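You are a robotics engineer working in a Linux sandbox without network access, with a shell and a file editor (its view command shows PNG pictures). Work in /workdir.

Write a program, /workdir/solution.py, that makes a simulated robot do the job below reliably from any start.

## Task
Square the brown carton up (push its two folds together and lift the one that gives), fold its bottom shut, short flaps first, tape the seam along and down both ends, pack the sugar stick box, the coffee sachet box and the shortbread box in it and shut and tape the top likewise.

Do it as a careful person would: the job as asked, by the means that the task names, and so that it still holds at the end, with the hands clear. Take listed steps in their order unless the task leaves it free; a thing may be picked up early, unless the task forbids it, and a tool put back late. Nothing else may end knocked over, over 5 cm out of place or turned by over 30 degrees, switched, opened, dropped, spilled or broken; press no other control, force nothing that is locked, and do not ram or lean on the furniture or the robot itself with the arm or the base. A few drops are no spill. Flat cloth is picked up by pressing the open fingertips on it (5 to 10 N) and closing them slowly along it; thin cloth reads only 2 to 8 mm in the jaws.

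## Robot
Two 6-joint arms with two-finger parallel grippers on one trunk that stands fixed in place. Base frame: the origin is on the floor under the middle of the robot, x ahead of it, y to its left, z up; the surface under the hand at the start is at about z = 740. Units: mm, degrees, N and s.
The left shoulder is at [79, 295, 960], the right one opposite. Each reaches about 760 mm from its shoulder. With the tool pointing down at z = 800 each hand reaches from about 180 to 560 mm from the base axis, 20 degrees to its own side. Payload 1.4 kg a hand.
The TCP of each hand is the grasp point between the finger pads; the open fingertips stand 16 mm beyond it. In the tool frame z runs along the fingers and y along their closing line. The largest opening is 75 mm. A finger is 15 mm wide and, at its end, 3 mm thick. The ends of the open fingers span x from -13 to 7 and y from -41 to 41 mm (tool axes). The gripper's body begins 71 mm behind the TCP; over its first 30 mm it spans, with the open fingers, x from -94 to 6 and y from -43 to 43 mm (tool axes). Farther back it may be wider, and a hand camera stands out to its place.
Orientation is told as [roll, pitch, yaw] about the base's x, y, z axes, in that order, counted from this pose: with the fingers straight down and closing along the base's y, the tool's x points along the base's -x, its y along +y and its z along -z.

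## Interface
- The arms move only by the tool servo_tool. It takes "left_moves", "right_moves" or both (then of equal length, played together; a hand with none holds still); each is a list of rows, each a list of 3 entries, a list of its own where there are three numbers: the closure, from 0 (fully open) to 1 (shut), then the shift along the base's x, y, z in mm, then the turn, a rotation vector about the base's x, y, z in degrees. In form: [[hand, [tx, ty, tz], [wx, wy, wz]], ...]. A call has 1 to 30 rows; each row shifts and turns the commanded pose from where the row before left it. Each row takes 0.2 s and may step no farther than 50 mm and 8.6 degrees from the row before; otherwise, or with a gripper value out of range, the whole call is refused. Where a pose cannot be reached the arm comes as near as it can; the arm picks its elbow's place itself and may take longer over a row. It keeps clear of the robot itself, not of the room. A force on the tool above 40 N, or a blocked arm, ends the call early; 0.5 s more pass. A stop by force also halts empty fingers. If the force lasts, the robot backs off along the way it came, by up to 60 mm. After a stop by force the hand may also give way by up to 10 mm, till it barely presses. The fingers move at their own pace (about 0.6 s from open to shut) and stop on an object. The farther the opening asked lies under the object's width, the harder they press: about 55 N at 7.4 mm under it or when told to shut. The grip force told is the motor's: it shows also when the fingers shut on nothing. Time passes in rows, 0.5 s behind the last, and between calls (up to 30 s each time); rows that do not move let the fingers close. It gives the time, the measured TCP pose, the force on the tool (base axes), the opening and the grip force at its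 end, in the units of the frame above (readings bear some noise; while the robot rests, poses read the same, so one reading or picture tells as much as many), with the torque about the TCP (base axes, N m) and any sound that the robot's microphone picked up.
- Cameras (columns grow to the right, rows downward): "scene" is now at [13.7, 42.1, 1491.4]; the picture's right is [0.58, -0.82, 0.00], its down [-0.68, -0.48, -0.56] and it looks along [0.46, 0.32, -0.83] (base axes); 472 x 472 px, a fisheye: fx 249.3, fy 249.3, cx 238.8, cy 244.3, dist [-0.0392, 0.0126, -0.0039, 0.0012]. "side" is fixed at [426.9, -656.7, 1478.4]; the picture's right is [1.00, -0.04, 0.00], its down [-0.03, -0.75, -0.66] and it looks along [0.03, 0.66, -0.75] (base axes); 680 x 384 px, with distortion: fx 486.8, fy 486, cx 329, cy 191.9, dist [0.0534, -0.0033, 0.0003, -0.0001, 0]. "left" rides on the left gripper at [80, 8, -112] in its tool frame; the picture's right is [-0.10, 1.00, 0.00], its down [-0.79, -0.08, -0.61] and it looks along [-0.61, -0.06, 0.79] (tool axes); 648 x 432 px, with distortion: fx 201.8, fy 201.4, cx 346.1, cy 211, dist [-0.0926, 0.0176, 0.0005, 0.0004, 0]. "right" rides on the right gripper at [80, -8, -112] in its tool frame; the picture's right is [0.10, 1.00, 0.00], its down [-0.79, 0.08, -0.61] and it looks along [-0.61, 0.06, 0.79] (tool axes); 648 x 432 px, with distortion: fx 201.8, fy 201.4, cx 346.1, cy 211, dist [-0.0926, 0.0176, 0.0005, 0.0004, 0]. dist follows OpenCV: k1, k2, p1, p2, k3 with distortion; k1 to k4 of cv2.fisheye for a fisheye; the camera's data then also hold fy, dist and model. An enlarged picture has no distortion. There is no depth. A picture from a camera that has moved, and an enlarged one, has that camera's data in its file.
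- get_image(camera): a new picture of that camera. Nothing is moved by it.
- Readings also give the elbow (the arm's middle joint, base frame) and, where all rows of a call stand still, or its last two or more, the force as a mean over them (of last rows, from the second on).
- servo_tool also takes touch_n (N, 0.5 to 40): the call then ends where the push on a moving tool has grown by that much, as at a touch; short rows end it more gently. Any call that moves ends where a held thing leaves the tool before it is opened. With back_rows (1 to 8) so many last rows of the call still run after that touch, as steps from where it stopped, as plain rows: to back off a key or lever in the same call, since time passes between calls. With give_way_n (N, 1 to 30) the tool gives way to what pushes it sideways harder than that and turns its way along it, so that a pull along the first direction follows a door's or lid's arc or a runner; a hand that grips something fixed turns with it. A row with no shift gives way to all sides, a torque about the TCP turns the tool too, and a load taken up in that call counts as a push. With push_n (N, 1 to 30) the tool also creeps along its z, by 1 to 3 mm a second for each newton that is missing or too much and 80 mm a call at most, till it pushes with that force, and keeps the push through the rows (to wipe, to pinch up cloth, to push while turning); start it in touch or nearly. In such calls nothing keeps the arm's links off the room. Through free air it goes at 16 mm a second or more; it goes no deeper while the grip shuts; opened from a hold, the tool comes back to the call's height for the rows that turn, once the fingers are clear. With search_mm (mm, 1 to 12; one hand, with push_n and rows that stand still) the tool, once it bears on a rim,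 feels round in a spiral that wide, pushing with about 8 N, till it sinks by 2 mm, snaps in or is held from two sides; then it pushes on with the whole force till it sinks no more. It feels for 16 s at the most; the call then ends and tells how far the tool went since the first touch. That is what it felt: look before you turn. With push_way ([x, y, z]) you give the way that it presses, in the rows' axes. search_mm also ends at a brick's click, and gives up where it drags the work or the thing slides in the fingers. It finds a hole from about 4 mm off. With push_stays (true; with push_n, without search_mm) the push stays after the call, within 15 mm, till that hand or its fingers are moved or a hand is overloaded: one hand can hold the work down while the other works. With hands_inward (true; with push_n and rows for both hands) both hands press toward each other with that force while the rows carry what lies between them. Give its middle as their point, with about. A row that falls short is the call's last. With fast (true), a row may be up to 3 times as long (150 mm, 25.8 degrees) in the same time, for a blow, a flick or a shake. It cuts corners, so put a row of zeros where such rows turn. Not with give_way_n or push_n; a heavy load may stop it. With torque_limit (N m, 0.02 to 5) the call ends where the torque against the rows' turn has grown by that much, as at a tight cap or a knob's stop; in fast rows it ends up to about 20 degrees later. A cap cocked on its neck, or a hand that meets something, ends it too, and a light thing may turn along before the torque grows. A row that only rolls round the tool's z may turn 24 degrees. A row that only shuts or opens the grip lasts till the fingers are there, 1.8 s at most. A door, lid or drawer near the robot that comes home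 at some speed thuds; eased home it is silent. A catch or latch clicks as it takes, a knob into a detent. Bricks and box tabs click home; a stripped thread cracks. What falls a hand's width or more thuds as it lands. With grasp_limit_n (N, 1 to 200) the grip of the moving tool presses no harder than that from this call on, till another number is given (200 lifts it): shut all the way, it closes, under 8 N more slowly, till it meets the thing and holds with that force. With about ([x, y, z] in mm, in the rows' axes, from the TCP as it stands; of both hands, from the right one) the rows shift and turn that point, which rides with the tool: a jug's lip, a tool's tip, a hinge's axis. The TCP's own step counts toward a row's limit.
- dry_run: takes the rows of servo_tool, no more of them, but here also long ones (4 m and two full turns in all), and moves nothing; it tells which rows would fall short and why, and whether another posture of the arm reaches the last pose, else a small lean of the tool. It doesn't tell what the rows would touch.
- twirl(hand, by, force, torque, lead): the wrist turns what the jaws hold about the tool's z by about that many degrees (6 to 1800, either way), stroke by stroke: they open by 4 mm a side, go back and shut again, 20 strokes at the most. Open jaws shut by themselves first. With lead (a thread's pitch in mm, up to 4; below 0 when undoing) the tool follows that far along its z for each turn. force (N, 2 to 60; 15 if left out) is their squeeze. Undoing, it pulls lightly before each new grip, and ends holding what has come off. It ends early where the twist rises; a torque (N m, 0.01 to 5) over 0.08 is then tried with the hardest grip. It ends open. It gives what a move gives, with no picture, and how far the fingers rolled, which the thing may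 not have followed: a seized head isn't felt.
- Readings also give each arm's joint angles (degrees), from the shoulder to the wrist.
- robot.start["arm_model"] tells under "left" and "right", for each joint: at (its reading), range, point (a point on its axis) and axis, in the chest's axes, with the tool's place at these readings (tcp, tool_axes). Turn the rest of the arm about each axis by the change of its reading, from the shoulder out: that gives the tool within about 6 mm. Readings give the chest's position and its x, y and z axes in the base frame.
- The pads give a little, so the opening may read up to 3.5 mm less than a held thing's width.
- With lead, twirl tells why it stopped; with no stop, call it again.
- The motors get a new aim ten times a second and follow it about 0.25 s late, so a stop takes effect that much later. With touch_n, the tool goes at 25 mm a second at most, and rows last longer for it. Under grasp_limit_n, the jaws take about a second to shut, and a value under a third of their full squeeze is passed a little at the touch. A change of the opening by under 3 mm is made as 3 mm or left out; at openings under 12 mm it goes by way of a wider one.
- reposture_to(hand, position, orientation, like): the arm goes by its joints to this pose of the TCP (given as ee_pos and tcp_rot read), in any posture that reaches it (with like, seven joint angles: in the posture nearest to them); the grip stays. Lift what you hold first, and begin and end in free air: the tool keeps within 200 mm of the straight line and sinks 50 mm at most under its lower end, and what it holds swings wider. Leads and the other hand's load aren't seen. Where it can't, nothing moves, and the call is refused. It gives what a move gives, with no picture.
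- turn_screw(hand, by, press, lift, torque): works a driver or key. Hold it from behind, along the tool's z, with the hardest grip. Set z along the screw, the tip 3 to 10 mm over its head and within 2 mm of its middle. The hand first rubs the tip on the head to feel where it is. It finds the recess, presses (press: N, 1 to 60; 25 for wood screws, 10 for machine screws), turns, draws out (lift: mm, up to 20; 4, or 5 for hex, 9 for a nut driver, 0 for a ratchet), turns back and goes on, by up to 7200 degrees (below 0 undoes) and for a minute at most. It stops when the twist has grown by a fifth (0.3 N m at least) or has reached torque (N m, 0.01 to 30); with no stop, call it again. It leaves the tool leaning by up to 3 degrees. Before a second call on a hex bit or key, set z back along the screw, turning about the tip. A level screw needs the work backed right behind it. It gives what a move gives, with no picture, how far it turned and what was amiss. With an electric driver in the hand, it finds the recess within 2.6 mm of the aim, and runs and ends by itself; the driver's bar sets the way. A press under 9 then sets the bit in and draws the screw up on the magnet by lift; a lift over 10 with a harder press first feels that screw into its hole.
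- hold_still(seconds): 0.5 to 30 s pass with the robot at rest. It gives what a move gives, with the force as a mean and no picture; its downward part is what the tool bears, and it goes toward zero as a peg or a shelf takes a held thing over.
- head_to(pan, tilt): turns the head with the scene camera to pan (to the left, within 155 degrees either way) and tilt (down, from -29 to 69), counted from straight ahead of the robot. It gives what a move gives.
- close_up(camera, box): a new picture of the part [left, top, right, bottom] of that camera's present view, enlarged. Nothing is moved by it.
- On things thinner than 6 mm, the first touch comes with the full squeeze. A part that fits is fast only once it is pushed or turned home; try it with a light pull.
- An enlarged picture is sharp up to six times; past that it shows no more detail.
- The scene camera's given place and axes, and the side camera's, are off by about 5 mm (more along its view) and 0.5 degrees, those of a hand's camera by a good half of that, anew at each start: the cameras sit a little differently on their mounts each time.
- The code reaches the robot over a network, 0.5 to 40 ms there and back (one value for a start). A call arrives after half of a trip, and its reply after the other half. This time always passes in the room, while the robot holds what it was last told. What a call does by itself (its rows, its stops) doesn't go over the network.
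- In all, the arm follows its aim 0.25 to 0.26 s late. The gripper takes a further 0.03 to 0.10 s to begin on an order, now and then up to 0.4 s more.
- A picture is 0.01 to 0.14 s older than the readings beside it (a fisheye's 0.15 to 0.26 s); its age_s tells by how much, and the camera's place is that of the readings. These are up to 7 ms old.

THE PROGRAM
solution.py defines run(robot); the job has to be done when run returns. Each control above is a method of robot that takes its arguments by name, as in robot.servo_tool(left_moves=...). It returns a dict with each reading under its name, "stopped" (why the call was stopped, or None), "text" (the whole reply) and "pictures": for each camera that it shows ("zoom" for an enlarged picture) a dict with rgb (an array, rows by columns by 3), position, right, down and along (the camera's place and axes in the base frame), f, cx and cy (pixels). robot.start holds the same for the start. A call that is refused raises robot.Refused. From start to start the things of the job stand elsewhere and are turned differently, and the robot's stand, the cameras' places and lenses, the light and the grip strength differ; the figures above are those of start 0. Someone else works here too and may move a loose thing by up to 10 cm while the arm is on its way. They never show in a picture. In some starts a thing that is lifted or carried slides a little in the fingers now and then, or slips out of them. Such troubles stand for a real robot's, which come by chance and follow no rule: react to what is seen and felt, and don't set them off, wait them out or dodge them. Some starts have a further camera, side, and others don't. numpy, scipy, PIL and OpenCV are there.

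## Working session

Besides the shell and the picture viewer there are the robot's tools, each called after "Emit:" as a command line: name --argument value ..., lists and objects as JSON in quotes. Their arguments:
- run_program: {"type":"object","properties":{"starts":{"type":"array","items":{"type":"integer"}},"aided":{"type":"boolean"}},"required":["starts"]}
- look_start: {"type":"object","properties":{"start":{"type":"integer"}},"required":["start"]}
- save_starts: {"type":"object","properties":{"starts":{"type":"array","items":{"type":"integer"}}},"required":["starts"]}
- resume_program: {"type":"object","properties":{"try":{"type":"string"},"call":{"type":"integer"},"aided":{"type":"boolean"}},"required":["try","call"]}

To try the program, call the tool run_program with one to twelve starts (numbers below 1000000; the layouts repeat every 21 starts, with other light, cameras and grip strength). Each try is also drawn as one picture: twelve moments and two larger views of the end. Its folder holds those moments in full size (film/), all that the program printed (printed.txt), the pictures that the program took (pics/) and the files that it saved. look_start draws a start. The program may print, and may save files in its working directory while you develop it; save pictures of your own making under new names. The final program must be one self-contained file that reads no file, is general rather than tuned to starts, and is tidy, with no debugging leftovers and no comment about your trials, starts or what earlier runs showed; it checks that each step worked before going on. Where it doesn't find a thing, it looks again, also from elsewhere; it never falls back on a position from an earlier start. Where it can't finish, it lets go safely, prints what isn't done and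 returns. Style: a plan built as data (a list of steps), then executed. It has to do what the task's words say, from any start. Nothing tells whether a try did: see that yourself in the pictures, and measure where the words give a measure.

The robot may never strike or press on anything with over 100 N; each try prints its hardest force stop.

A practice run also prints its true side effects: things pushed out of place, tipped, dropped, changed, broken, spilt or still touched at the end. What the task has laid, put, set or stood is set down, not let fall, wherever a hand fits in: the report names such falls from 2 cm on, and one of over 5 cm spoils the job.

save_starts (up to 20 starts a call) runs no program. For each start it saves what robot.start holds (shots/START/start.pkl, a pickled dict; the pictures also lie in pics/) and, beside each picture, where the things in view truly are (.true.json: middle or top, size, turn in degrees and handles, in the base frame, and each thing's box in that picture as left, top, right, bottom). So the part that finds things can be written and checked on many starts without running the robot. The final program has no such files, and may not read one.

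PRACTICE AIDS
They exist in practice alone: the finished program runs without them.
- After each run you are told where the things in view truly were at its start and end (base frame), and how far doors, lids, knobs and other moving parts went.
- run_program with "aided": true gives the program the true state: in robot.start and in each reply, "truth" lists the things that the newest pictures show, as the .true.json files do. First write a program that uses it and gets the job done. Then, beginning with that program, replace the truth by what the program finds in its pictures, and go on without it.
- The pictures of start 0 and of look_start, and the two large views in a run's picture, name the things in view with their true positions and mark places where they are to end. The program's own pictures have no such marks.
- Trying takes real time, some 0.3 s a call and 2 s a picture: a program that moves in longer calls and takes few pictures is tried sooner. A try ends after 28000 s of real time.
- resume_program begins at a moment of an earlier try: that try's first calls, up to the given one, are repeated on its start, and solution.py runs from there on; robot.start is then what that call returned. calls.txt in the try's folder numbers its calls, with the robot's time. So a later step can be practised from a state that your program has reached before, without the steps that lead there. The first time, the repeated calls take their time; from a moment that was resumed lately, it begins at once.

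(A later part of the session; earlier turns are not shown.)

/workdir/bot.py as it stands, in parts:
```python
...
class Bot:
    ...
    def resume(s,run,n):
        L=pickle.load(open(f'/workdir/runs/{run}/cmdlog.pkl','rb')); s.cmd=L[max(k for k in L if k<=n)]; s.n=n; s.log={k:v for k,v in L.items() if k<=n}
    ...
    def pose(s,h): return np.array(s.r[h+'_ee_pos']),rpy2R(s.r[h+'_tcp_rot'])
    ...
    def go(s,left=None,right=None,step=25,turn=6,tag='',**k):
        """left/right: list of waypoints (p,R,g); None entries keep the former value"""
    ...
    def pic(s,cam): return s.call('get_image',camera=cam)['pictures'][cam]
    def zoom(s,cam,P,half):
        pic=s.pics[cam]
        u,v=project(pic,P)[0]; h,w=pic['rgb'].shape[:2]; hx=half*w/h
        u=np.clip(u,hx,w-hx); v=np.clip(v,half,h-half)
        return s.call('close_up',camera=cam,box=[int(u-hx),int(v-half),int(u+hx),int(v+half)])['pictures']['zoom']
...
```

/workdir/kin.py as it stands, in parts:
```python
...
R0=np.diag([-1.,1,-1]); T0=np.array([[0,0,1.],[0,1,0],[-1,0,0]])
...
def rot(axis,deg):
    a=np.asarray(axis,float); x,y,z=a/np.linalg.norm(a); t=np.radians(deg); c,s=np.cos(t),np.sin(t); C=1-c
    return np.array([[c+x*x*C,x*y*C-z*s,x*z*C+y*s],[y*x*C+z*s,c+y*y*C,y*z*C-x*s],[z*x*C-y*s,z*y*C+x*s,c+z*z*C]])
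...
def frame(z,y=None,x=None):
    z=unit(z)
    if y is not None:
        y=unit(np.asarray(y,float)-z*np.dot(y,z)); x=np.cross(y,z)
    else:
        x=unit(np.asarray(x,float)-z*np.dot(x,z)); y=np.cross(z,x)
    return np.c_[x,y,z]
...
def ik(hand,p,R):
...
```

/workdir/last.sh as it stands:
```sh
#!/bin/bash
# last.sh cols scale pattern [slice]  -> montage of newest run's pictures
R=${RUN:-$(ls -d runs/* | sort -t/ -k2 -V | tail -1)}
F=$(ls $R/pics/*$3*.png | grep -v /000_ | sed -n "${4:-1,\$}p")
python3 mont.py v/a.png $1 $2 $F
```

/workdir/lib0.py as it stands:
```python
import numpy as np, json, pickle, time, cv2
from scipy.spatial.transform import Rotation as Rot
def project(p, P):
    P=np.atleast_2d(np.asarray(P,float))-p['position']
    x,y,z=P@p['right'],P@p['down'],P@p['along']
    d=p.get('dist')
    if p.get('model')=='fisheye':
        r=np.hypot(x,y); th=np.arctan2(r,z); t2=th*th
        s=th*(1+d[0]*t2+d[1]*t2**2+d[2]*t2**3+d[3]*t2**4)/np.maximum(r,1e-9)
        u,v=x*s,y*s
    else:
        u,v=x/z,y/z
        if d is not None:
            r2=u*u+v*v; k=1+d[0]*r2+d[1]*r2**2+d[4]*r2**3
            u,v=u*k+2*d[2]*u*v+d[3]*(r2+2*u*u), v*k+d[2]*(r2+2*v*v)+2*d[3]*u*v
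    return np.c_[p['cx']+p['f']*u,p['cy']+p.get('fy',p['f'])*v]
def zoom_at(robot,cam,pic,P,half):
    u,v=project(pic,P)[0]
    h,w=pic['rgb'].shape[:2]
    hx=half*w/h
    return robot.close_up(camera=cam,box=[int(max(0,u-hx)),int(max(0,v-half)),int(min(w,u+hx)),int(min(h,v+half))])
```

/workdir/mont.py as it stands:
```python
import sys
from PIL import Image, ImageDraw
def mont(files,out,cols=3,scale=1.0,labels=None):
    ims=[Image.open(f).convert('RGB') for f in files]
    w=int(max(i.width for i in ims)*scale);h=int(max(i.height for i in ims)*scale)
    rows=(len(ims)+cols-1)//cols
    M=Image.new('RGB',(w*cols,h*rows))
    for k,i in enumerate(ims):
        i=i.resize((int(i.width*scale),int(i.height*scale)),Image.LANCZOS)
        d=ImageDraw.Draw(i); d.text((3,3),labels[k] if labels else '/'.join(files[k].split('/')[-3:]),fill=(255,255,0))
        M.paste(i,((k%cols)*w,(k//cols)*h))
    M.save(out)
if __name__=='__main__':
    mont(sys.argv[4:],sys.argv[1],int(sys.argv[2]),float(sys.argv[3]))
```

View /workdir/v/a.png

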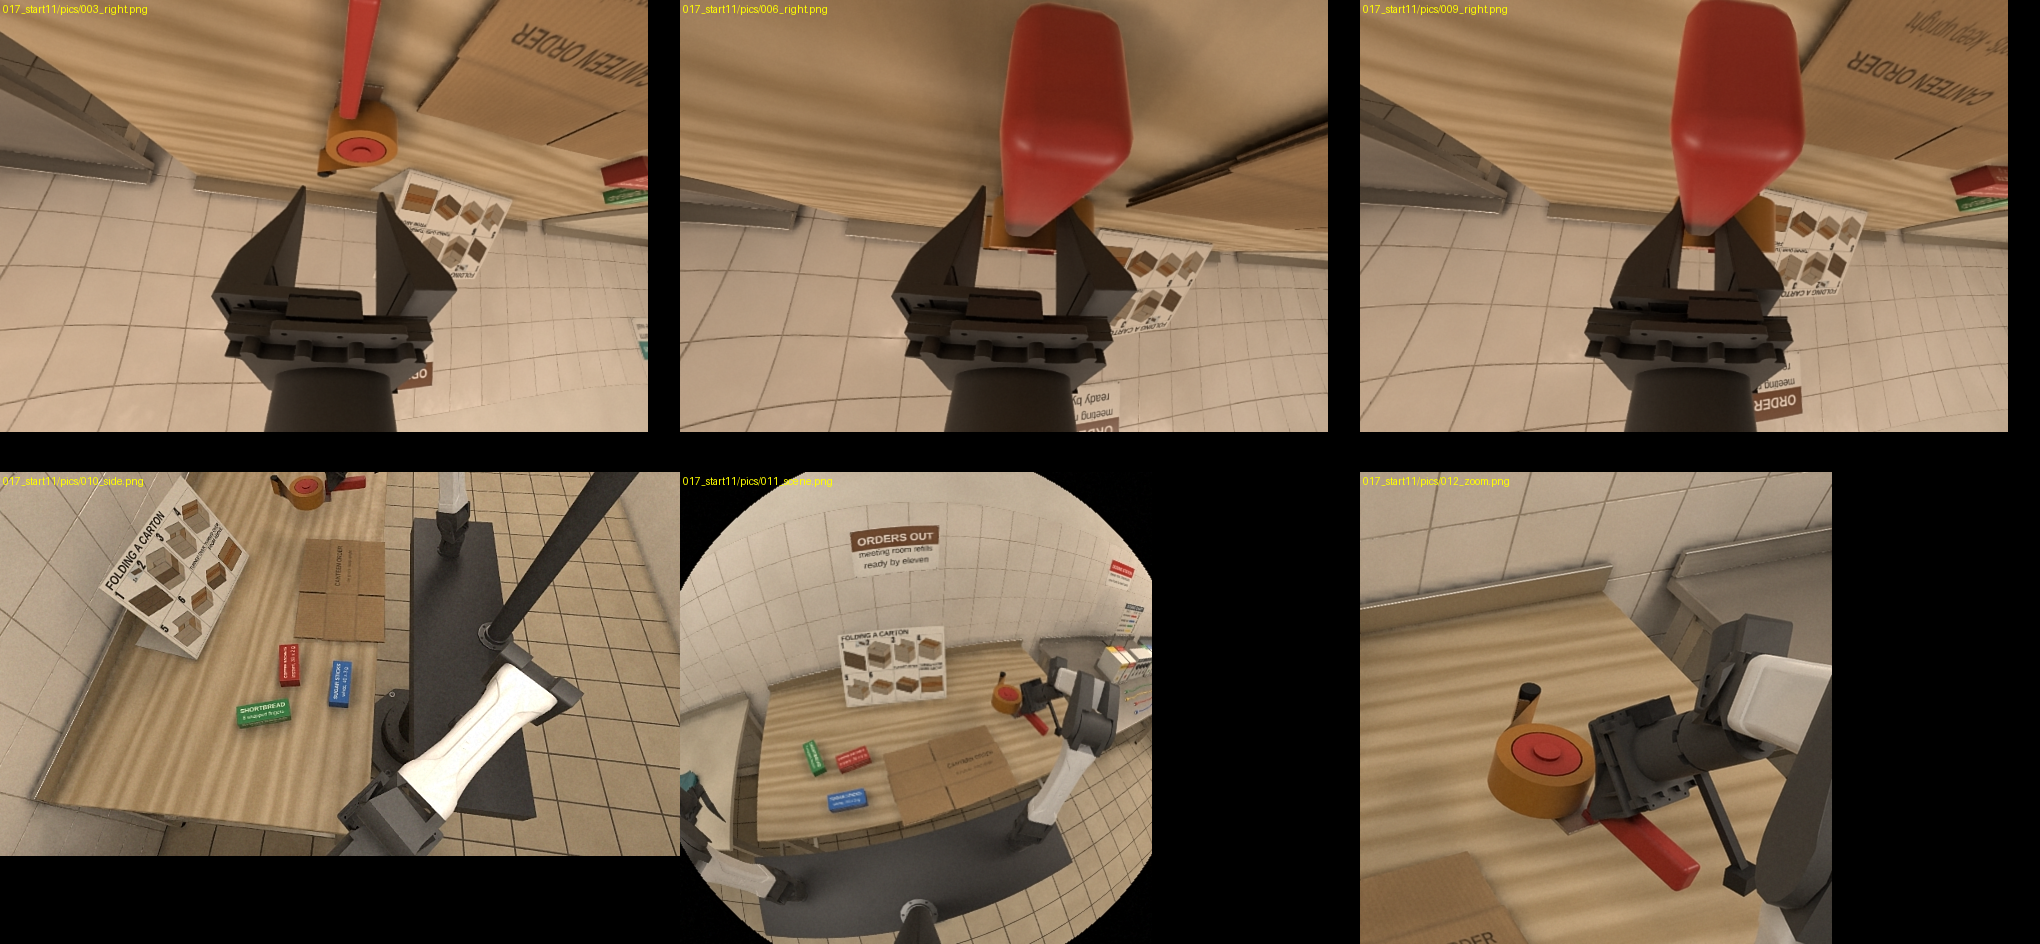

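```bash
cd /workdir
cat > gun.py <<'E'
from bot import *
RG=rot(Y,-40)@frame(-Z,x=-X)      # tool axes in gun frame (u,v,w)
GP=np.array([-42,-19,1.])         # TCP in gun frame
ROL=np.array([141.5,-50.5,1.])
def gunR(s,psi):
    """s draw direction; psi = lean of u from down toward -s"""
    x=np.radians(psi); u=-Z*np.cos(x)-s*np.sin(x); v=-s*np.cos(x)+Z*np.sin(x)
    return np.c_[u,v,np.cross(u,v)]
def gpose(P,s,psi):
    G=gunR(s,psi); return np.asarray(P,float)+G@(GP-ROL),G@RG
def roller(p,R):
    G=R@RG.T; return p+G@(ROL-GP),G
E
cat > solution.py <<'E'
import sys,warnings; sys.path.insert(0,'/workdir'); warnings.simplefilter('ignore')
from gun import *
def run(robot):
    b=Bot(robot); b.resume('017_start11',11)
    s=-X
    def mv(P,psi,tag='',**k):
        b.go(right=gpose(P,s,psi),tag=tag,**k); P2,G=roller(*b.pose('right')); print('    roller',P2,'u',np.round(G[:,0],2).tolist())
    def look():
        b.pic('side'); b.zoom('side',roller(*b.pose('right'))[0]+Z*30,45)
        print([ {k:v for k,v in t.items() if k!='handles'} for k,t in b.T.items() if 'tape' in k and t['n']==b.n])
    p,R=gpose([470,-280,850],s,30); print(ik('right',p,R))
    b.go(right=(b.cmd['right'][0]+[-50,50,130],))
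    b.go(left=[([330,-60,850],rot(X,-20)@R0,1)],right=[(p,R)],step=40,turn=8)
    b.go(left=([330,-90,735],))
    mv([470,-280,800],30); look()
    mv([470,-280,765],30,step=10); look()
    mv([470,-280,740],30,step=10); look()
    for x in (430,380,330):
        mv([x,-280,740],30,step=10); look()
E
```

```text
(no output)
```

Emit:
resume_program --try "017_start11" --call 11 --aided true

```text
start 11: the program ran to its end; ended at 24 s after 21 calls; force stops 0; side effects: order carton left is still touched; order gun is still touched; picture: runs/018_start11/film.png
truly, at the start (base frame, mm): brown carton middle [366.0, -137.0, 742.0], turned -88.0 degrees; sugar stick box middle [342.0, 131.0, 758.0], turned -89.0 degrees; brown carton inside top [321.0, -139.0, 828.0], turned -88.0 degrees; coffee sachet box middle [489.0, 90.0, 760.0], turned -80.0 degrees; shortbread box middle [533.0, 239.0, 757.0], turned -163.0 degrees; brown carton left wall middle [364.0, -102.0, 749.0], turned to 2.0 degrees (shut 90.0, open 0.0); brown carton front bottom flap middle [272.0, -141.0, 742.0], turned to 0.0 degrees (shut 90.0, open 0.0); brown carton left bottom flap middle [274.0, -106.0, 749.0], turned to 0.0 degrees (shut 90.0, open 0.0); brown carton front top flap middle [459.0, -133.0, 742.0], turned to 0.0 degrees (shut 90.0, open 0.0); brown carton left top flap middle [454.0, -98.0, 749.0], turned to 0.0 degrees (shut 90.0, open 0.0); brown carton back wall middle [373.0, -306.0, 752.0], turned to 178.0 degrees (shut 90.0, open 0.0); brown carton back bottom flap middle [279.0, -310.0, 752.0], turned to 0.0 degrees (shut 90.0, open 0.0); brown carton back top flap middle [467.0, -303.0, 752.0], turned to 0.0 degrees (shut 90.0, open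 0.0); red tape gun middle [540.0, -490.0, 769.0], turned 9.0 degrees
truly, at the end (base frame, mm): brown carton middle [371.0, -149.0, 742.0], turned -88.0 degrees; sugar stick box middle [342.0, 131.0, 758.0], turned -89.0 degrees; brown carton inside top [326.0, -151.0, 828.0], turned -88.0 degrees; coffee sachet box middle [489.0, 90.0, 760.0], turned -80.0 degrees; shortbread box middle [533.0, 239.0, 757.0], turned -163.0 degrees; brown carton left wall middle [369.0, -114.0, 748.0], turned to 2.0 degrees (shut 90.0, open 0.0); red tape gun middle [322.0, -281.0, 906.0], turned 1.0 degrees; brown carton left bottom flap middle [279.0, -118.0, 748.0], turned to 0.0 degrees (shut 90.0, open 0.0); brown carton front bottom flap middle [277.0, -153.0, 742.0], turned to 0.1 degrees (shut 90.0, open 0.0); brown carton left top flap middle [459.0, -111.0, 748.0], turned to 0.0 degrees (shut 90.0, open 0.0); brown carton front top flap middle [464.0, -146.0, 742.0], turned to 0.1 degrees (shut 90.0, open 0.0); brown carton back bottom flap middle [283.0, -323.0, 751.0], turned to 0.0 degrees (shut 90.0, open 0.0); brown carton back wall middle [377.0, -319.0, 751.0], turned to 178.0 degrees (shut 90.0, open 0.0); brown carton back top flap middle [471.0, -315.0, 751.0], turned to 0.4 degrees (shut 90.0, open 0.0)
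truly, parts that move: brown carton left wall turns from 90 (shut) to 0 (open) degrees: 2 at the start, 2 to 2 on the way, 2 at the end; brown carton front bottom flap turns from 90 (shut) to 0 (open) degrees: 0 at the start, 0 to 0.1 on the way, 0.1 at the end; brown carton left bottom flap turns from 90 (shut) to 0 (open) degrees: 0 at the start, 0 to 0 on the way, 0 at the end; brown carton front top flap turns from 90 (shut) to 0 (open) degrees: 0 at the start, 0 to 0.1 on the way, 0.1 at the end; brown carton left top flap turns from 90 (shut) to 0 (open) degrees: 0 at the start, 0 to 0 on the way, 0 at the end; brown carton back wall turns from 90 (shut) to 0 (open) degrees: 178 at the start, 178 to 178 on the way, 178 at the end; brown carton back bottom flap turns from 90 (shut) to 0 (open) degrees: 0 at the start, 0 to 0 on the way, 0 at the end; brown carton back top flap turns from 90 (shut) to 0 (open) degrees: 0 at the start, 0 to 0.5 on the way, 0.4 at the end
[-23.7  15.9  99.7  65.8  33.8  51.3]
#12 t=10.8  r p[ 390.3 -473.4 1027.2] e[-11.8  -0.2 -19.8] er[ 1.1  4.9 -0.7] F[ 0.7 -3.4 -5.6] w21.8 
#13 t=14.3  l p[333.6 -58.3 854.8] e[3.6 1.7 4.8] er[-0.1 -0.4  0.5] F[-6.5  9.8 -0.1] w0.0 | r p[ 401.6 -283.8 1004.1] e[ -3.9  -3.8 -20.6] er[-2.6  3.8 -0.1] F[ 6.9 -6.3 -2.3] w21.8 
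#14 t=15.8  l p[336.2 -90.4 774.7] e[ 6.2 -0.4 39.7] er[-1.2  0.4  0. ] F[-6.6 11.8 16.8] w0.0 
#15 t=16.8  r p[ 400.7 -281.7  958. ] e[ -4.8  -1.7 -16.7] er[-2.9  3.3 -0.1] F[-0.6 -1.1 -1.3] w21.8 
    roller [ 455.2 -290.7  780.2] u [0.45, -0.05, -0.89]
[{'name': 'red tape gun', 'centre': [434.0, -283.0, 924.0], 'size': [307.0, 125.0, 58.0], 'yaw': -7.0, 'tilt': 86, 'foot_top_z': [758.0, 1091.0], 'n': 17}]
#18 t=18.2  r p[ 406.1 -279.3  942.5] e[0.6 0.7 2.8] er[-0.5 -0.6  0.1] F[ 3.6 -4.   1.6] w21.8 
    roller [ 472.5 -280.8  768.6] u [0.51, -0.01, -0.86]
[{'name': 'red tape gun', 'centre': [442.0, -279.0, 912.0], 'size': [307.0, 125.0, 58.0], 'yaw': -1.0, 'tilt': 89, 'foot_top_z': [748.0, 1076.0], 'n': 20}]
#21 t=19.4  r p[ 412.2 -279.9  934. ] e[ 6.7  0.1 19.3] er[ 1.6 -5.6  0.4] F[1.  0.1 5.7] w21.8 
    roller [ 493.3 -274.8  766.5] u [0.58, 0.03, -0.81]
[{'name': 'red tape gun', 'centre': [451.0, -276.0, 908.0], 'size': [307.0, 125.0, 58.0], 'yaw': 2.0, 'tilt': 91, 'foot_top_z': [747.0, 1069.0], 'n': 23}]
#24 t=20.8  r p[ 377.4 -281.7  929.9] e[11.9 -1.7 15.2] er[ 0.8 -8.2  0.8] F[ 3.8 -2.6  1.7] w21.8 
    roller [ 466.1 -278.3  766.2] u [0.62, 0.02, -0.79]
[{'name': 'red tape gun', 'centre': [418.0, -278.0, 906.0], 'size': [307.0, 125.0, 58.0], 'yaw': 2.0, 'tilt': 90, 'foot_top_z': [748.0, 1064.0], 'n': 26}]
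#27 t=22.4  r p[ 330.4 -282.   928.9] e[14.9 -2.  14.2] er[ 0.9 -8.7  0.4] F[2.2 0.5 3.4] w21.8 
    roller [ 420.5 -278.9  766. ] u [0.63, 0.02, -0.78]
[{'name': 'red tape gun', 'centre': [371.0, -278.0, 906.0], 'size': [307.0, 125.0, 58.0], 'yaw': 1.0, 'tilt': 90, 'foot_top_z': [748.0, 1063.0], 'n': 29}]
#30 t=23.9  r p[ 281.3 -283.3  929.1] e[15.8 -3.3 14.4] er[ 1.2 -8.8 -0.8] F[3.3 0.  4.2] w21.8 
    roller [ 371.7 -280.8  766.3] u [0.63, 0.01, -0.78]
[{'name': 'red tape gun', 'centre': [322.0, -281.0, 906.0], 'size': [307.0, 125.0, 58.0], 'yaw': 1.0, 'tilt': 91, 'foot_top_z': [748.0, 1063.0], 'n': 32}]
```

```bash
cd /workdir; ./last.sh 3 0.9 zoom
```

```text
(no output)
```

View /workdir/v/a.png

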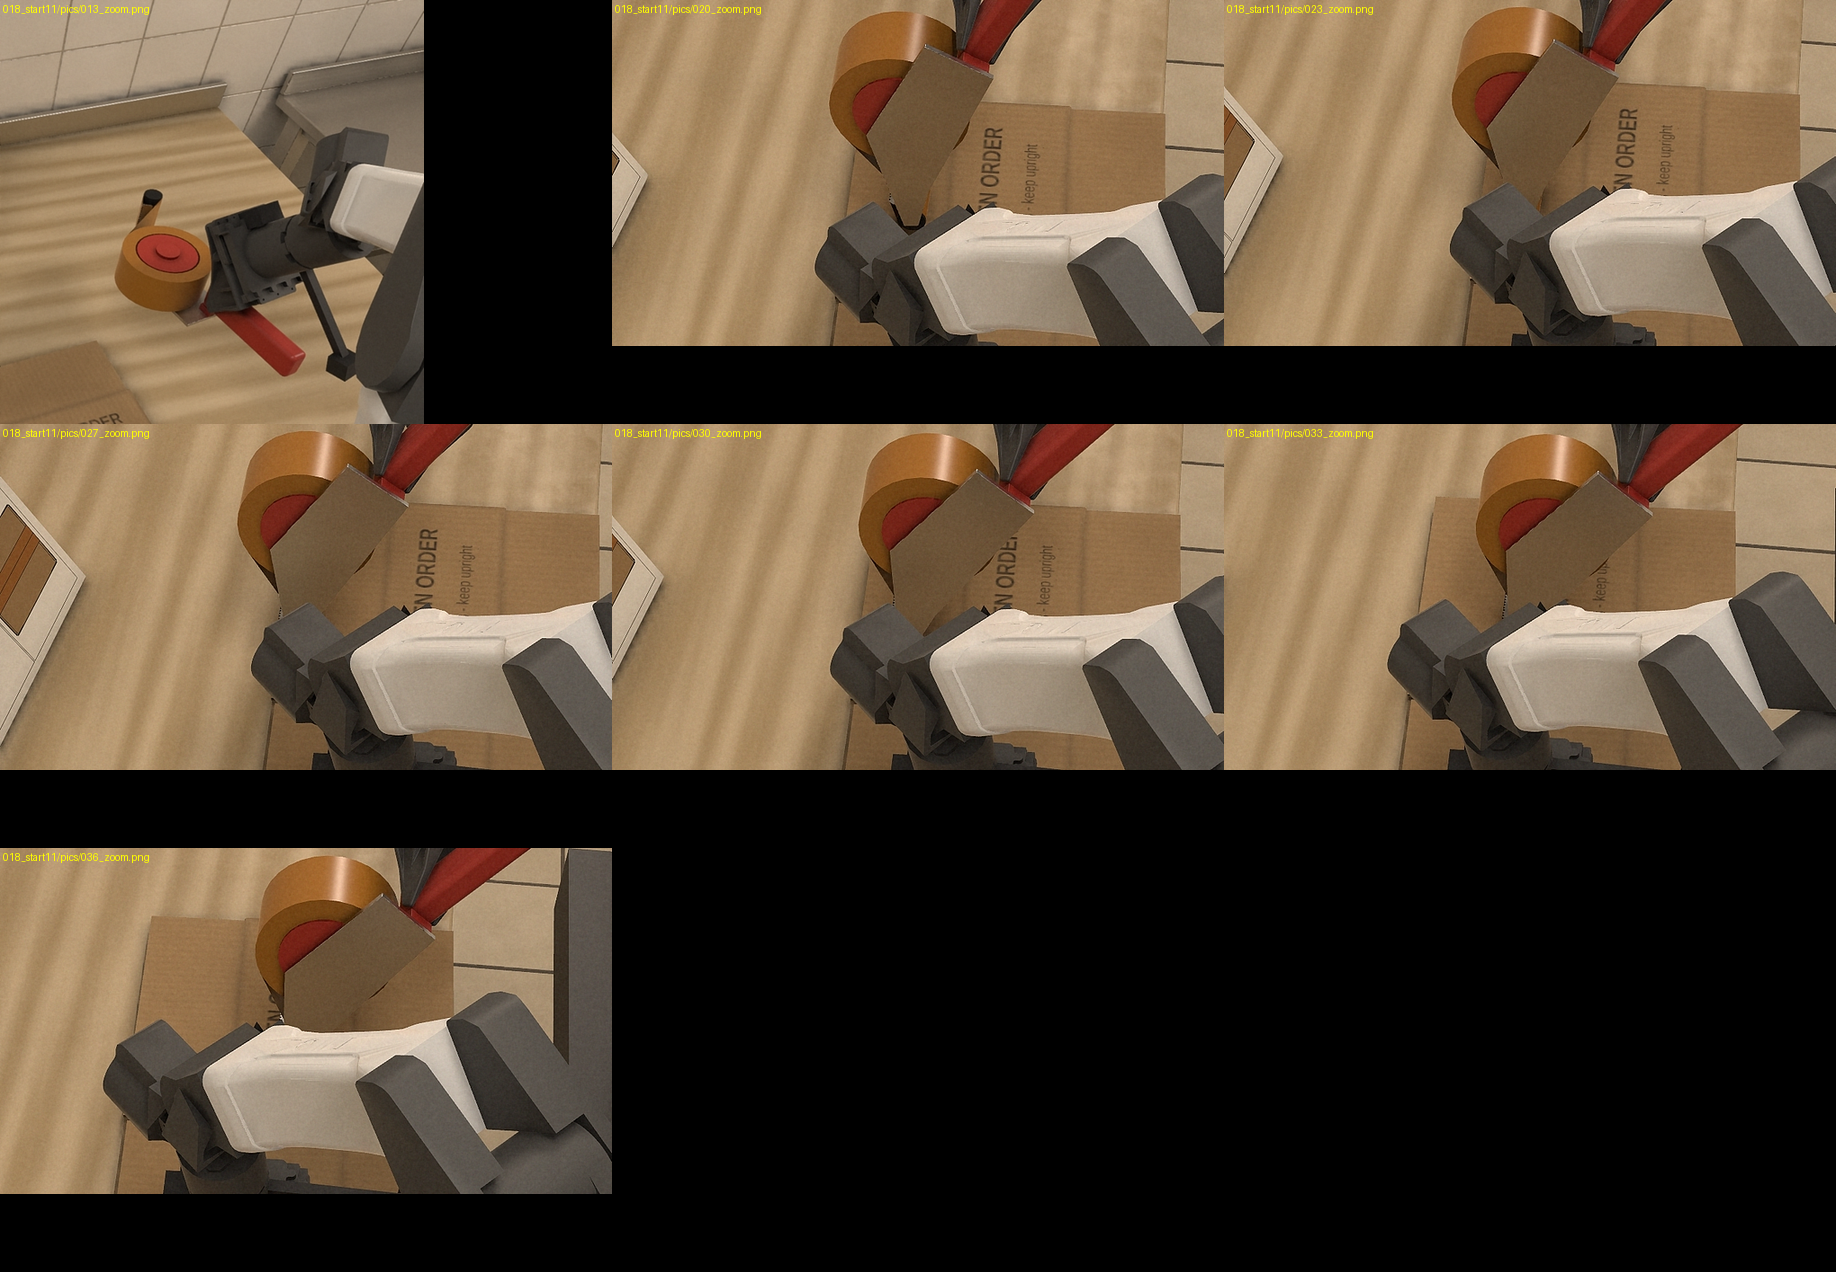

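```bash
cd /workdir; cat >> bot.py <<'E'
CAMP={'left':np.array([80,8,-112.]),'right':np.array([80,-8,-112.])}
CAMR={'left':np.c_[[-.10,1,0],[-.79,-.08,-.61],[-.61,-.06,.79]],'right':np.c_[[.10,1,0],[-.79,.08,-.61],[-.61,.06,.79]]}
E
cat > solution.py <<'E'
import sys,warnings; sys.path.insert(0,'/workdir'); warnings.simplefilter('ignore')
from gun import *
def run(robot):
    b=Bot(robot); b.resume('018_start11',32)
    s=-X
    def mv(P,psi,tag='',**k):
        b.go(right=gpose(P,s,psi),tag=tag,**k); P2,G=roller(*b.pose('right')); print('    roller',P2,'u',np.round(G[:,0],2).tolist())
    def look():
        P=roller(*b.pose('right'))[0]
        b.pic('side'); b.zoom('side',P+[20,0,20],40); b.pic('scene'); b.zoom('scene',P+[20,0,0],40)
        print([ {k:v for k,v in t.items() if k!='handles'} for k,t in b.T.items() if 'tape' in k and t['n']==b.n])
    b.go(left=[([330,-60,850],),([200,400,1000],R0)],step=45)
    look()
    mv([330,-280,840],30,step=10); look()
    mv([330,-280,900],80,step=20); look()
E
```

```text
(no output)
```

Emit:
resume_program --try "018_start11" --call 32 --aided true

```text
start 11: the program ran to its end; ended at 32 s after 15 calls; force stops 0; side effects: order gun is still touched; picture: runs/019_start11/film.png
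truly, at the start (base frame, mm): brown carton middle [366.0, -137.0, 742.0], turned -88.0 degrees; sugar stick box middle [342.0, 131.0, 758.0], turned -89.0 degrees; brown carton inside top [321.0, -139.0, 828.0], turned -88.0 degrees; coffee sachet box middle [489.0, 90.0, 760.0], turned -80.0 degrees; shortbread box middle [533.0, 239.0, 757.0], turned -163.0 degrees; brown carton left wall middle [364.0, -102.0, 749.0], turned to 2.0 degrees (shut 90.0, open 0.0); brown carton front bottom flap middle [272.0, -141.0, 742.0], turned to 0.0 degrees (shut 90.0, open 0.0); brown carton left bottom flap middle [274.0, -106.0, 749.0], turned to 0.0 degrees (shut 90.0, open 0.0); brown carton front top flap middle [459.0, -133.0, 742.0], turned to 0.0 degrees (shut 90.0, open 0.0); brown carton left top flap middle [454.0, -98.0, 749.0], turned to 0.0 degrees (shut 90.0, open 0.0); brown carton back wall middle [373.0, -306.0, 752.0], turned to 178.0 degrees (shut 90.0, open 0.0); brown carton back bottom flap middle [279.0, -310.0, 752.0], turned to 0.0 degrees (shut 90.0, open 0.0); brown carton back top flap middle [467.0, -303.0, 752.0], turned to 0.0 degrees (shut 90.0, open 0.0); red tape gun middle [540.0, -490.0, 769.0], turned 9.0 degrees
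truly, at the end (base frame, mm): brown carton middle [370.0, -149.0, 742.0], turned -88.0 degrees; sugar stick box middle [342.0, 131.0, 758.0], turned -89.0 degrees; brown carton inside top [326.0, -151.0, 828.0], turned -88.0 degrees; coffee sachet box middle [489.0, 90.0, 760.0], turned -80.0 degrees; shortbread box middle [533.0, 239.0, 757.0], turned -163.0 degrees; red tape gun middle [265.0, -281.0, 961.0], turned -1.0 degrees; brown carton back bottom flap middle [283.0, -323.0, 752.0], turned to 0.0 degrees (shut 90.0, open 0.0); brown carton front bottom flap middle [277.0, -153.0, 742.0], turned to 0.1 degrees (shut 90.0, open 0.0); brown carton back wall middle [377.0, -319.0, 752.0], turned to 178.0 degrees (shut 90.0, open 0.0); brown carton left bottom flap middle [279.0, -118.0, 749.0], turned to 0.0 degrees (shut 90.0, open 0.0); brown carton left wall middle [369.0, -114.0, 749.0], turned to 2.0 degrees (shut 90.0, open 0.0); brown carton back top flap middle [471.0, -315.0, 751.0], turned to 0.4 degrees (shut 90.0, open 0.0); brown carton front top flap middle [464.0, -145.0, 742.0], turned to 0.1 degrees (shut 90.0, open 0.0); brown carton left top flap middle [459.0, -110.0, 749.0], turned to 0.0 degrees (shut 90.0, open 0.0)
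truly, parts that move: brown carton left wall turns from 90 (shut) to 0 (open) degrees: 2 at the start, 2 to 2 on the way, 2 at the end; brown carton front bottom flap turns from 90 (shut) to 0 (open) degrees: 0 at the start, 0 to 0.1 on the way, 0.1 at the end; brown carton left bottom flap turns from 90 (shut) to 0 (open) degrees: 0 at the start, 0 to 0 on the way, 0 at the end; brown carton front top flap turns from 90 (shut) to 0 (open) degrees: 0 at the start, 0 to 0.1 on the way, 0.1 at the end; brown carton left top flap turns from 90 (shut) to 0 (open) degrees: 0 at the start, 0 to 0 on the way, 0 at the end; brown carton back wall turns from 90 (shut) to 0 (open) degrees: 178 at the start, 178 to 178 on the way, 178 at the end; brown carton back bottom flap turns from 90 (shut) to 0 (open) degrees: 0 at the start, 0 to 0 on the way, 0 at the end; brown carton back top flap turns from 90 (shut) to 0 (open) degrees: 0 at the start, 0 to 0.5 on the way, 0.4 at the end
#33 t=27.6  l p[203.7 398.1 996.8] e[ 3.7 -1.9 -3.2] er[-0.1  0.1 -0.2] F[ 2.  -1.  -1.1] w0.0 
[{'name': 'red tape gun', 'centre': [322.0, -281.0, 905.0], 'size': [307.0, 125.0, 58.0], 'yaw': 1.0, 'tilt': 91, 'foot_top_z': [748.0, 1063.0], 'n': 37}]
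#38 t=30.2  r p[ 260.6 -282.1 1000.2] e[ -4.9  -2.1 -14.5] er[-2.5  1.9  1.2] F[-0.1  0.7 -6.3] w21.8 
    roller [ 319.3 -288.3  823.6] u [0.47, -0.03, -0.88]
[{'name': 'red tape gun', 'centre': [294.0, -282.0, 967.0], 'size': [307.0, 125.0, 58.0], 'yaw': -4.0, 'tilt': 87, 'foot_top_z': [801.0, 1132.0], 'n': 42}]
!! margin  right -5.5 8 9 [-80.5  16.7 150.   93.5  41.4 -75. ]
#43 t=31.7  r p[ 224.5 -283.   983.2] e[69.7 -3.  20.3] er[-3.5 35.2  0.5] F[ 3.1 -0.6 -2.2] w21.8  right hand out of reach, approached as far as the arm can: row 4 (row 4: the arm would meet the robot's body; short by 13.0 mm and 5.0 degrees)
    roller [ 331.6 -288.5  831. ] u [0.71, -0.02, -0.71]
[{'name': 'red tape gun', 'centre': [265.0, -281.0, 961.0], 'size': [307.0, 125.0, 58.0], 'yaw': -1.0, 'tilt': 86, 'foot_top_z': [808.0, 1115.0], 'n': 47}]
```

```bash
cd /workdir; ./last.sh 2 1 zoom
```

```text
(no output)
```

View /workdir/v/a.png

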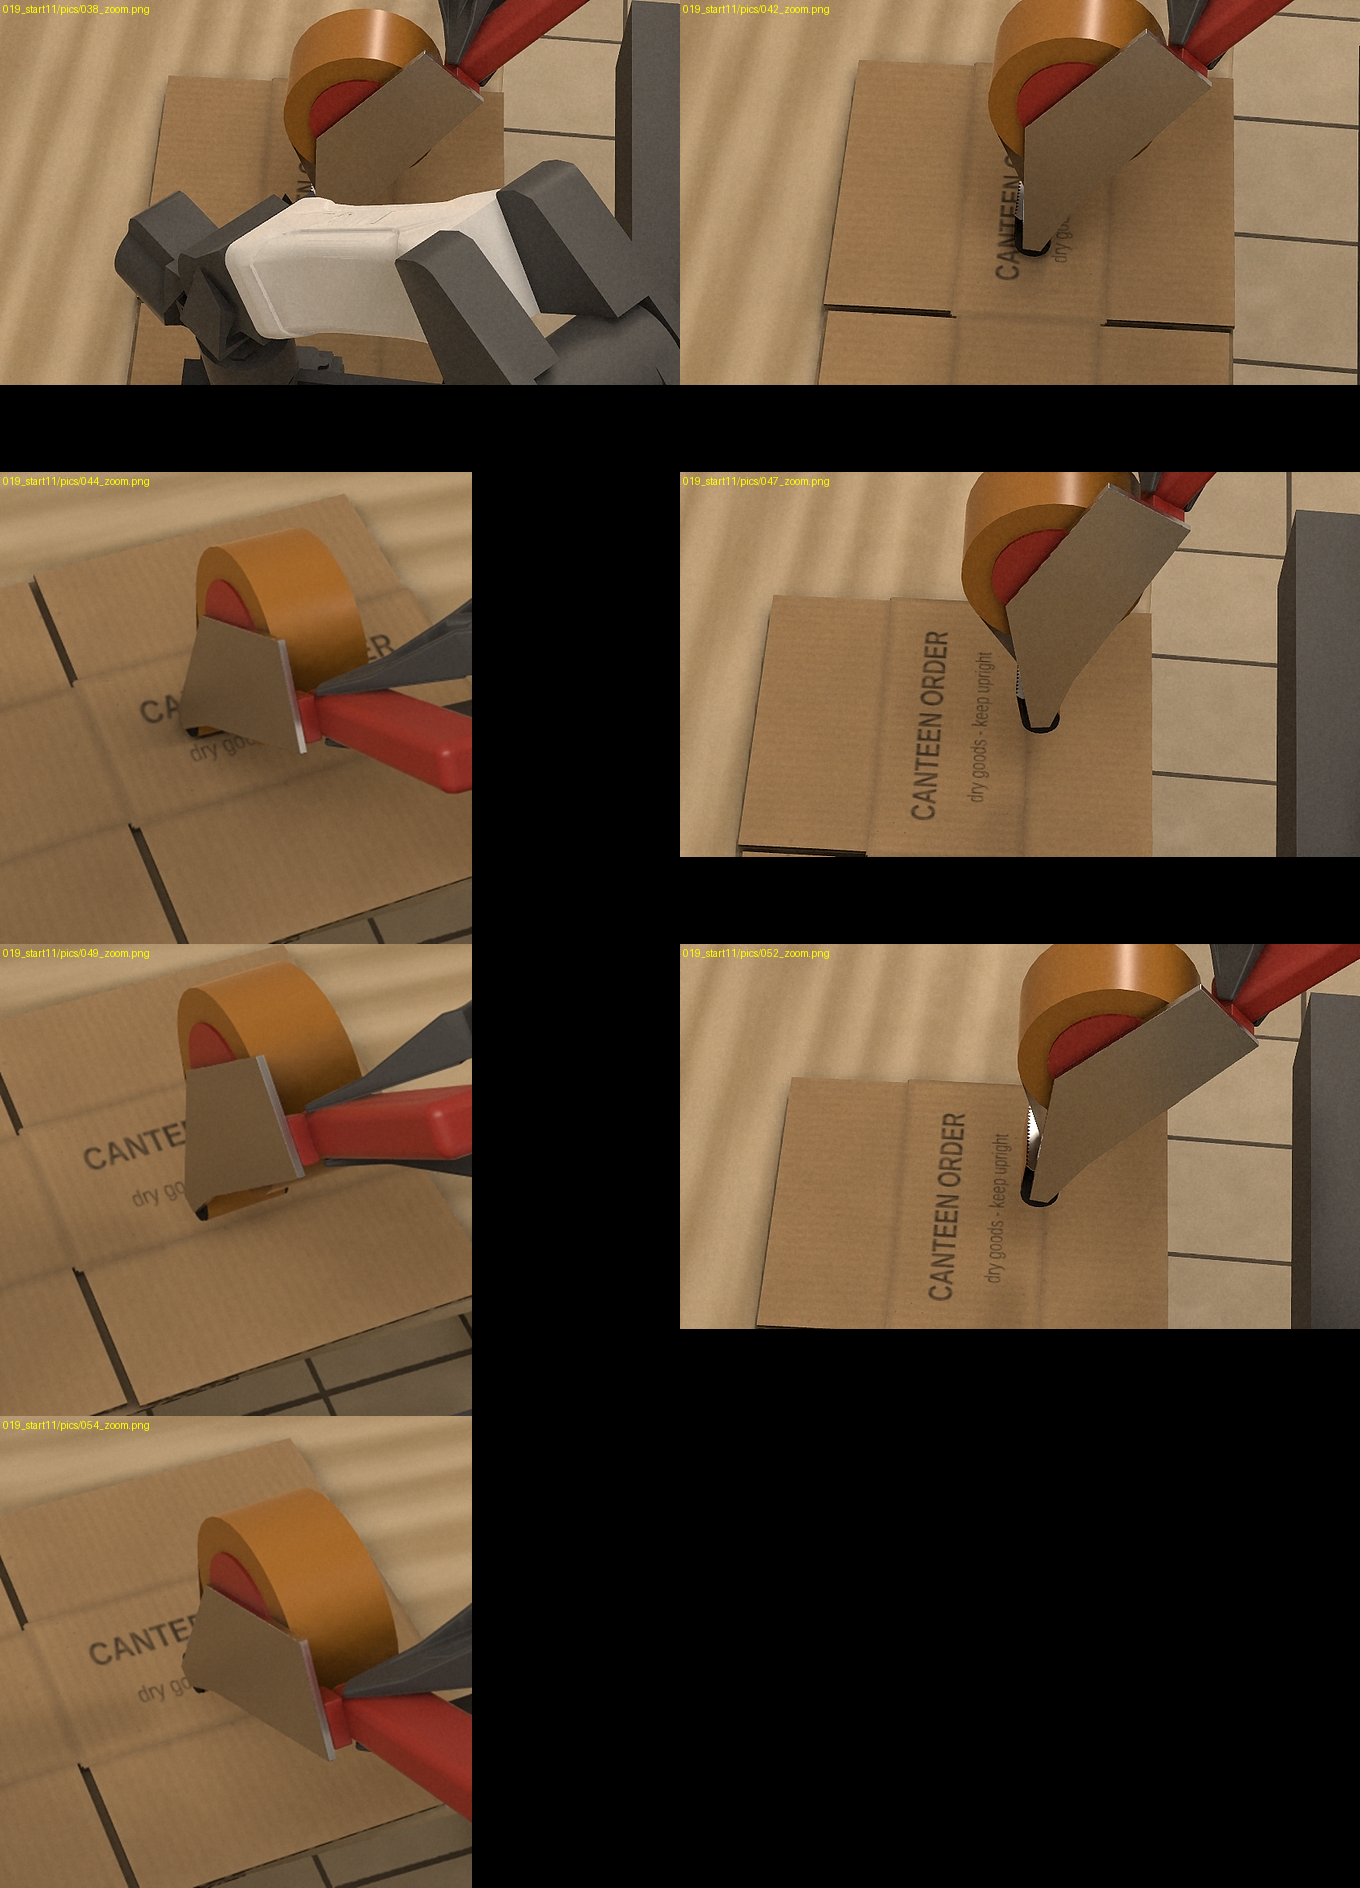

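```bash
cd /workdir; cat > solution.py <<'E'
import sys,warnings; sys.path.insert(0,'/workdir'); warnings.simplefilter('ignore')
from gun import *
def run(robot):
    b=Bot(robot); b.resume('019_start11',42)
    s=-X
    def mv(P,psi,tag='',**k):
        b.go(right=gpose(P,s,psi),tag=tag,**k); P2,G=roller(*b.pose('right')); print('    roller',P2,'u',np.round(G[:,0],2).tolist())
    def look():
        P=roller(*b.pose('right'))[0]
        b.zoom('side',P+[20,0,20],40)
        print([ {k:v for k,v in t.items() if k!='handles'} for k,t in b.T.items() if 'tape' in k and t['n']==b.n])
    b.pic('side')
    mv([450,-280,800],30,step=30)
    mv([440,-280,740],25,step=10); look()
    mv([410,-280,690],15,step=10); look()
    mv([370,-280,690],15,step=10); look()
    mv([320,-280,690],15,step=10); look()
    mv([350,-280,830],30,step=10); look()
E
```

```text
(no output)
```

Emit:
resume_program --try "019_start11" --call 42 --aided true

```text
start 11: the program ran to its end; ended at 42 s after 12 calls; force stops 0; side effects: order gun is still touched; picture: runs/020_start11/film.png
truly, at the start (base frame, mm): brown carton middle [366.0, -137.0, 742.0], turned -88.0 degrees; sugar stick box middle [342.0, 131.0, 758.0], turned -89.0 degrees; brown carton inside top [321.0, -139.0, 828.0], turned -88.0 degrees; coffee sachet box middle [489.0, 90.0, 760.0], turned -80.0 degrees; shortbread box middle [533.0, 239.0, 757.0], turned -163.0 degrees; brown carton left wall middle [364.0, -102.0, 749.0], turned to 2.0 degrees (shut 90.0, open 0.0); brown carton front bottom flap middle [272.0, -141.0, 742.0], turned to 0.0 degrees (shut 90.0, open 0.0); brown carton left bottom flap middle [274.0, -106.0, 749.0], turned to 0.0 degrees (shut 90.0, open 0.0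); brown carton front top flap middle [459.0, -133.0, 742.0], turned to 0.0 degrees (shut 90.0, open 0.0); brown carton left top flap middle [454.0, -98.0, 749.0], turned to 0.0 degrees (shut 90.0, open 0.0); brown carton back wall middle [373.0, -306.0, 752.0], turned to 178.0 degrees (shut 90.0, open 0.0); brown carton back bottom flap middle [279.0, -310.0, 752.0], turned to 0.0 degrees (shut 90.0, open 0.0); brown carton back top flap middle [467.0, -303.0, 752.0], turned to 0.0 degrees (shut 90.0, open 0.0); red tape gun middle [540.0, -490.0, 769.0], turned 9.0 degrees
truly, at the end (base frame, mm): brown carton middle [370.0, -149.0, 742.0], turned -88.0 degrees; sugar stick box middle [342.0, 131.0, 758.0], turned -89.0 degrees; brown carton inside top [326.0, -151.0, 828.0], turned -88.0 degrees; coffee sachet box middle [489.0, 90.0, 760.0], turned -80.0 degrees; shortbread box middle [533.0, 239.0, 757.0], turned -163.0 degrees; red tape gun middle [316.0, -280.0, 956.0], turned -4.0 degrees; brown carton back bottom flap middle [283.0, -323.0, 752.0], turned to 0.0 degrees (shut 90.0, open 0.0); brown carton back wall middle [377.0, -319.0, 752.0], turned to 178.0 degrees (shut 90.0, open 0.0); brown carton front bottom flap middle [277.0, -153.0, 742.0], turned to 0.1 degrees (shut 90.0, open 0.0); brown carton left bottom flap middle [279.0, -118.0, 749.0], turned to 0.0 degrees (shut 90.0, open 0.0); brown carton left wall middle [369.0, -114.0, 749.0], turned to 2.0 degrees (shut 90.0, open 0.0); brown carton back top flap middle [471.0, -315.0, 751.0], turned to 0.3 degrees (shut 90.0, open 0.0); brown carton front top flap middle [464.0, -145.0, 742.0], turned to 0.1 degrees (shut 90.0, open 0.0); brown carton left top flap middle [459.0, -110.0, 749.0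], turned to 0.0 degrees (shut 90.0, open 0.0)
truly, parts that move: brown carton left wall turns from 90 (shut) to 0 (open) degrees: 2 at the start, 2 to 2 on the way, 2 at the end; brown carton front bottom flap turns from 90 (shut) to 0 (open) degrees: 0 at the start, 0 to 0.1 on the way, 0.1 at the end; brown carton left bottom flap turns from 90 (shut) to 0 (open) degrees: 0 at the start, 0 to 0 on the way, 0 at the end; brown carton front top flap turns from 90 (shut) to 0 (open) degrees: 0 at the start, 0 to 0.1 on the way, 0.1 at the end; brown carton left top flap turns from 90 (shut) to 0 (open) degrees: 0 at the start, 0 to 0 on the way, 0 at the end; brown carton back wall turns from 90 (shut) to 0 (open) degrees: 178 at the start, 178 to 178 on the way, 178 at the end; brown carton back bottom flap turns from 90 (shut) to 0 (open) degrees: 0 at the start, 0 to 0 on the way, 0 at the end; brown carton back top flap turns from 90 (shut) to 0 (open) degrees: 0 at the start, 0 to 0.5 on the way, 0.3 at the end
#44 t=31.9  r p[ 379.2 -282.2  956.8] e[ -6.3  -2.2 -17.9] er[-3.1  3.3  0.1] F[-4.7  1.9 -4.1] w21.8 
    roller [ 433.6 -291.7  779. ] u [0.45, -0.05, -0.89]
#45 t=33.6  r p[ 398.4 -279.9  941.3] e[ 7.4  0.1 21.7] er[ 2.1 -4.9 -0.2] F[-2.3 -0.3  5.5] w21.8 
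    roller [ 462.6 -273.6  766.6] u [0.5, 0.03, -0.87]
[{'name': 'red tape gun', 'centre': [434.0, -278.0, 912.0], 'size': [307.0, 125.0, 58.0], 'yaw': 3.0, 'tilt': 92, 'foot_top_z': [747.0, 1076.0], 'n': 46}]
#47 t=35.2  r p[ 421.8 -281.8  936. ] e[28.9 -1.8 60.6] er[  7.4 -16.   -1. ] F[ 0.4 -4.  14.7] w21.8 
    roller [ 489.4 -259.4  764. ] u [0.52, 0.11, -0.85]
[{'name': 'red tape gun', 'centre': [460.0, -277.0, 910.0], 'size': [307.0, 125.0, 58.0], 'yaw': 11.0, 'tilt': 97, 'foot_top_z': [746.0, 1075.0], 'n': 48}]
#49 t=36.6  r p[ 392.4 -282.3  927.2] e[39.5 -2.3 51.8] er[  5.6 -21.4   0.1] F[ 5.5 -1.8 10. ] w21.8 
    roller [ 475.9 -264.8  761.7] u [0.59, 0.09, -0.8]
[{'name': 'red tape gun', 'centre': [433.0, -275.0, 906.0], 'size': [307.0, 125.0, 58.0], 'yaw': 8.0, 'tilt': 95, 'foot_top_z': [746.0, 1066.0], 'n': 50}]
#51 t=38.1  r p[ 348.7 -286.5  921.4] e[45.8 -6.5 46. ] er[  4.6 -23.8  -1. ] F[ 4.   0.3 12.2] w21.8 
    roller [ 439.2 -273.4  759.2] u [0.63, 0.06, -0.78]
[{'name': 'red tape gun', 'centre': [392.0, -282.0, 903.0], 'size': [307.0, 125.0, 58.0], 'yaw': 5.0, 'tilt': 94, 'foot_top_z': [746.0, 1059.0], 'n': 52}]
#53 t=41.5  r p[ 282.3 -281.   990.3] e[ -3.2  -1.  -14.4] er[-2.1  2.6  0.6] F[-0.7  1.5 -7. ] w21.8 
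    roller [ 338.8 -286.9  813. ] u [0.46, -0.03, -0.89]
[{'name': 'red tape gun', 'centre': [316.0, -280.0, 956.0], 'size': [307.0, 125.0, 58.0], 'yaw': -4.0, 'tilt': 87, 'foot_top_z': [790.0, 1122.0], 'n': 54}]
```

```bash
cd /workdir; ./last.sh 3 0.9 zoom 2,9
```

```text
(no output)
```

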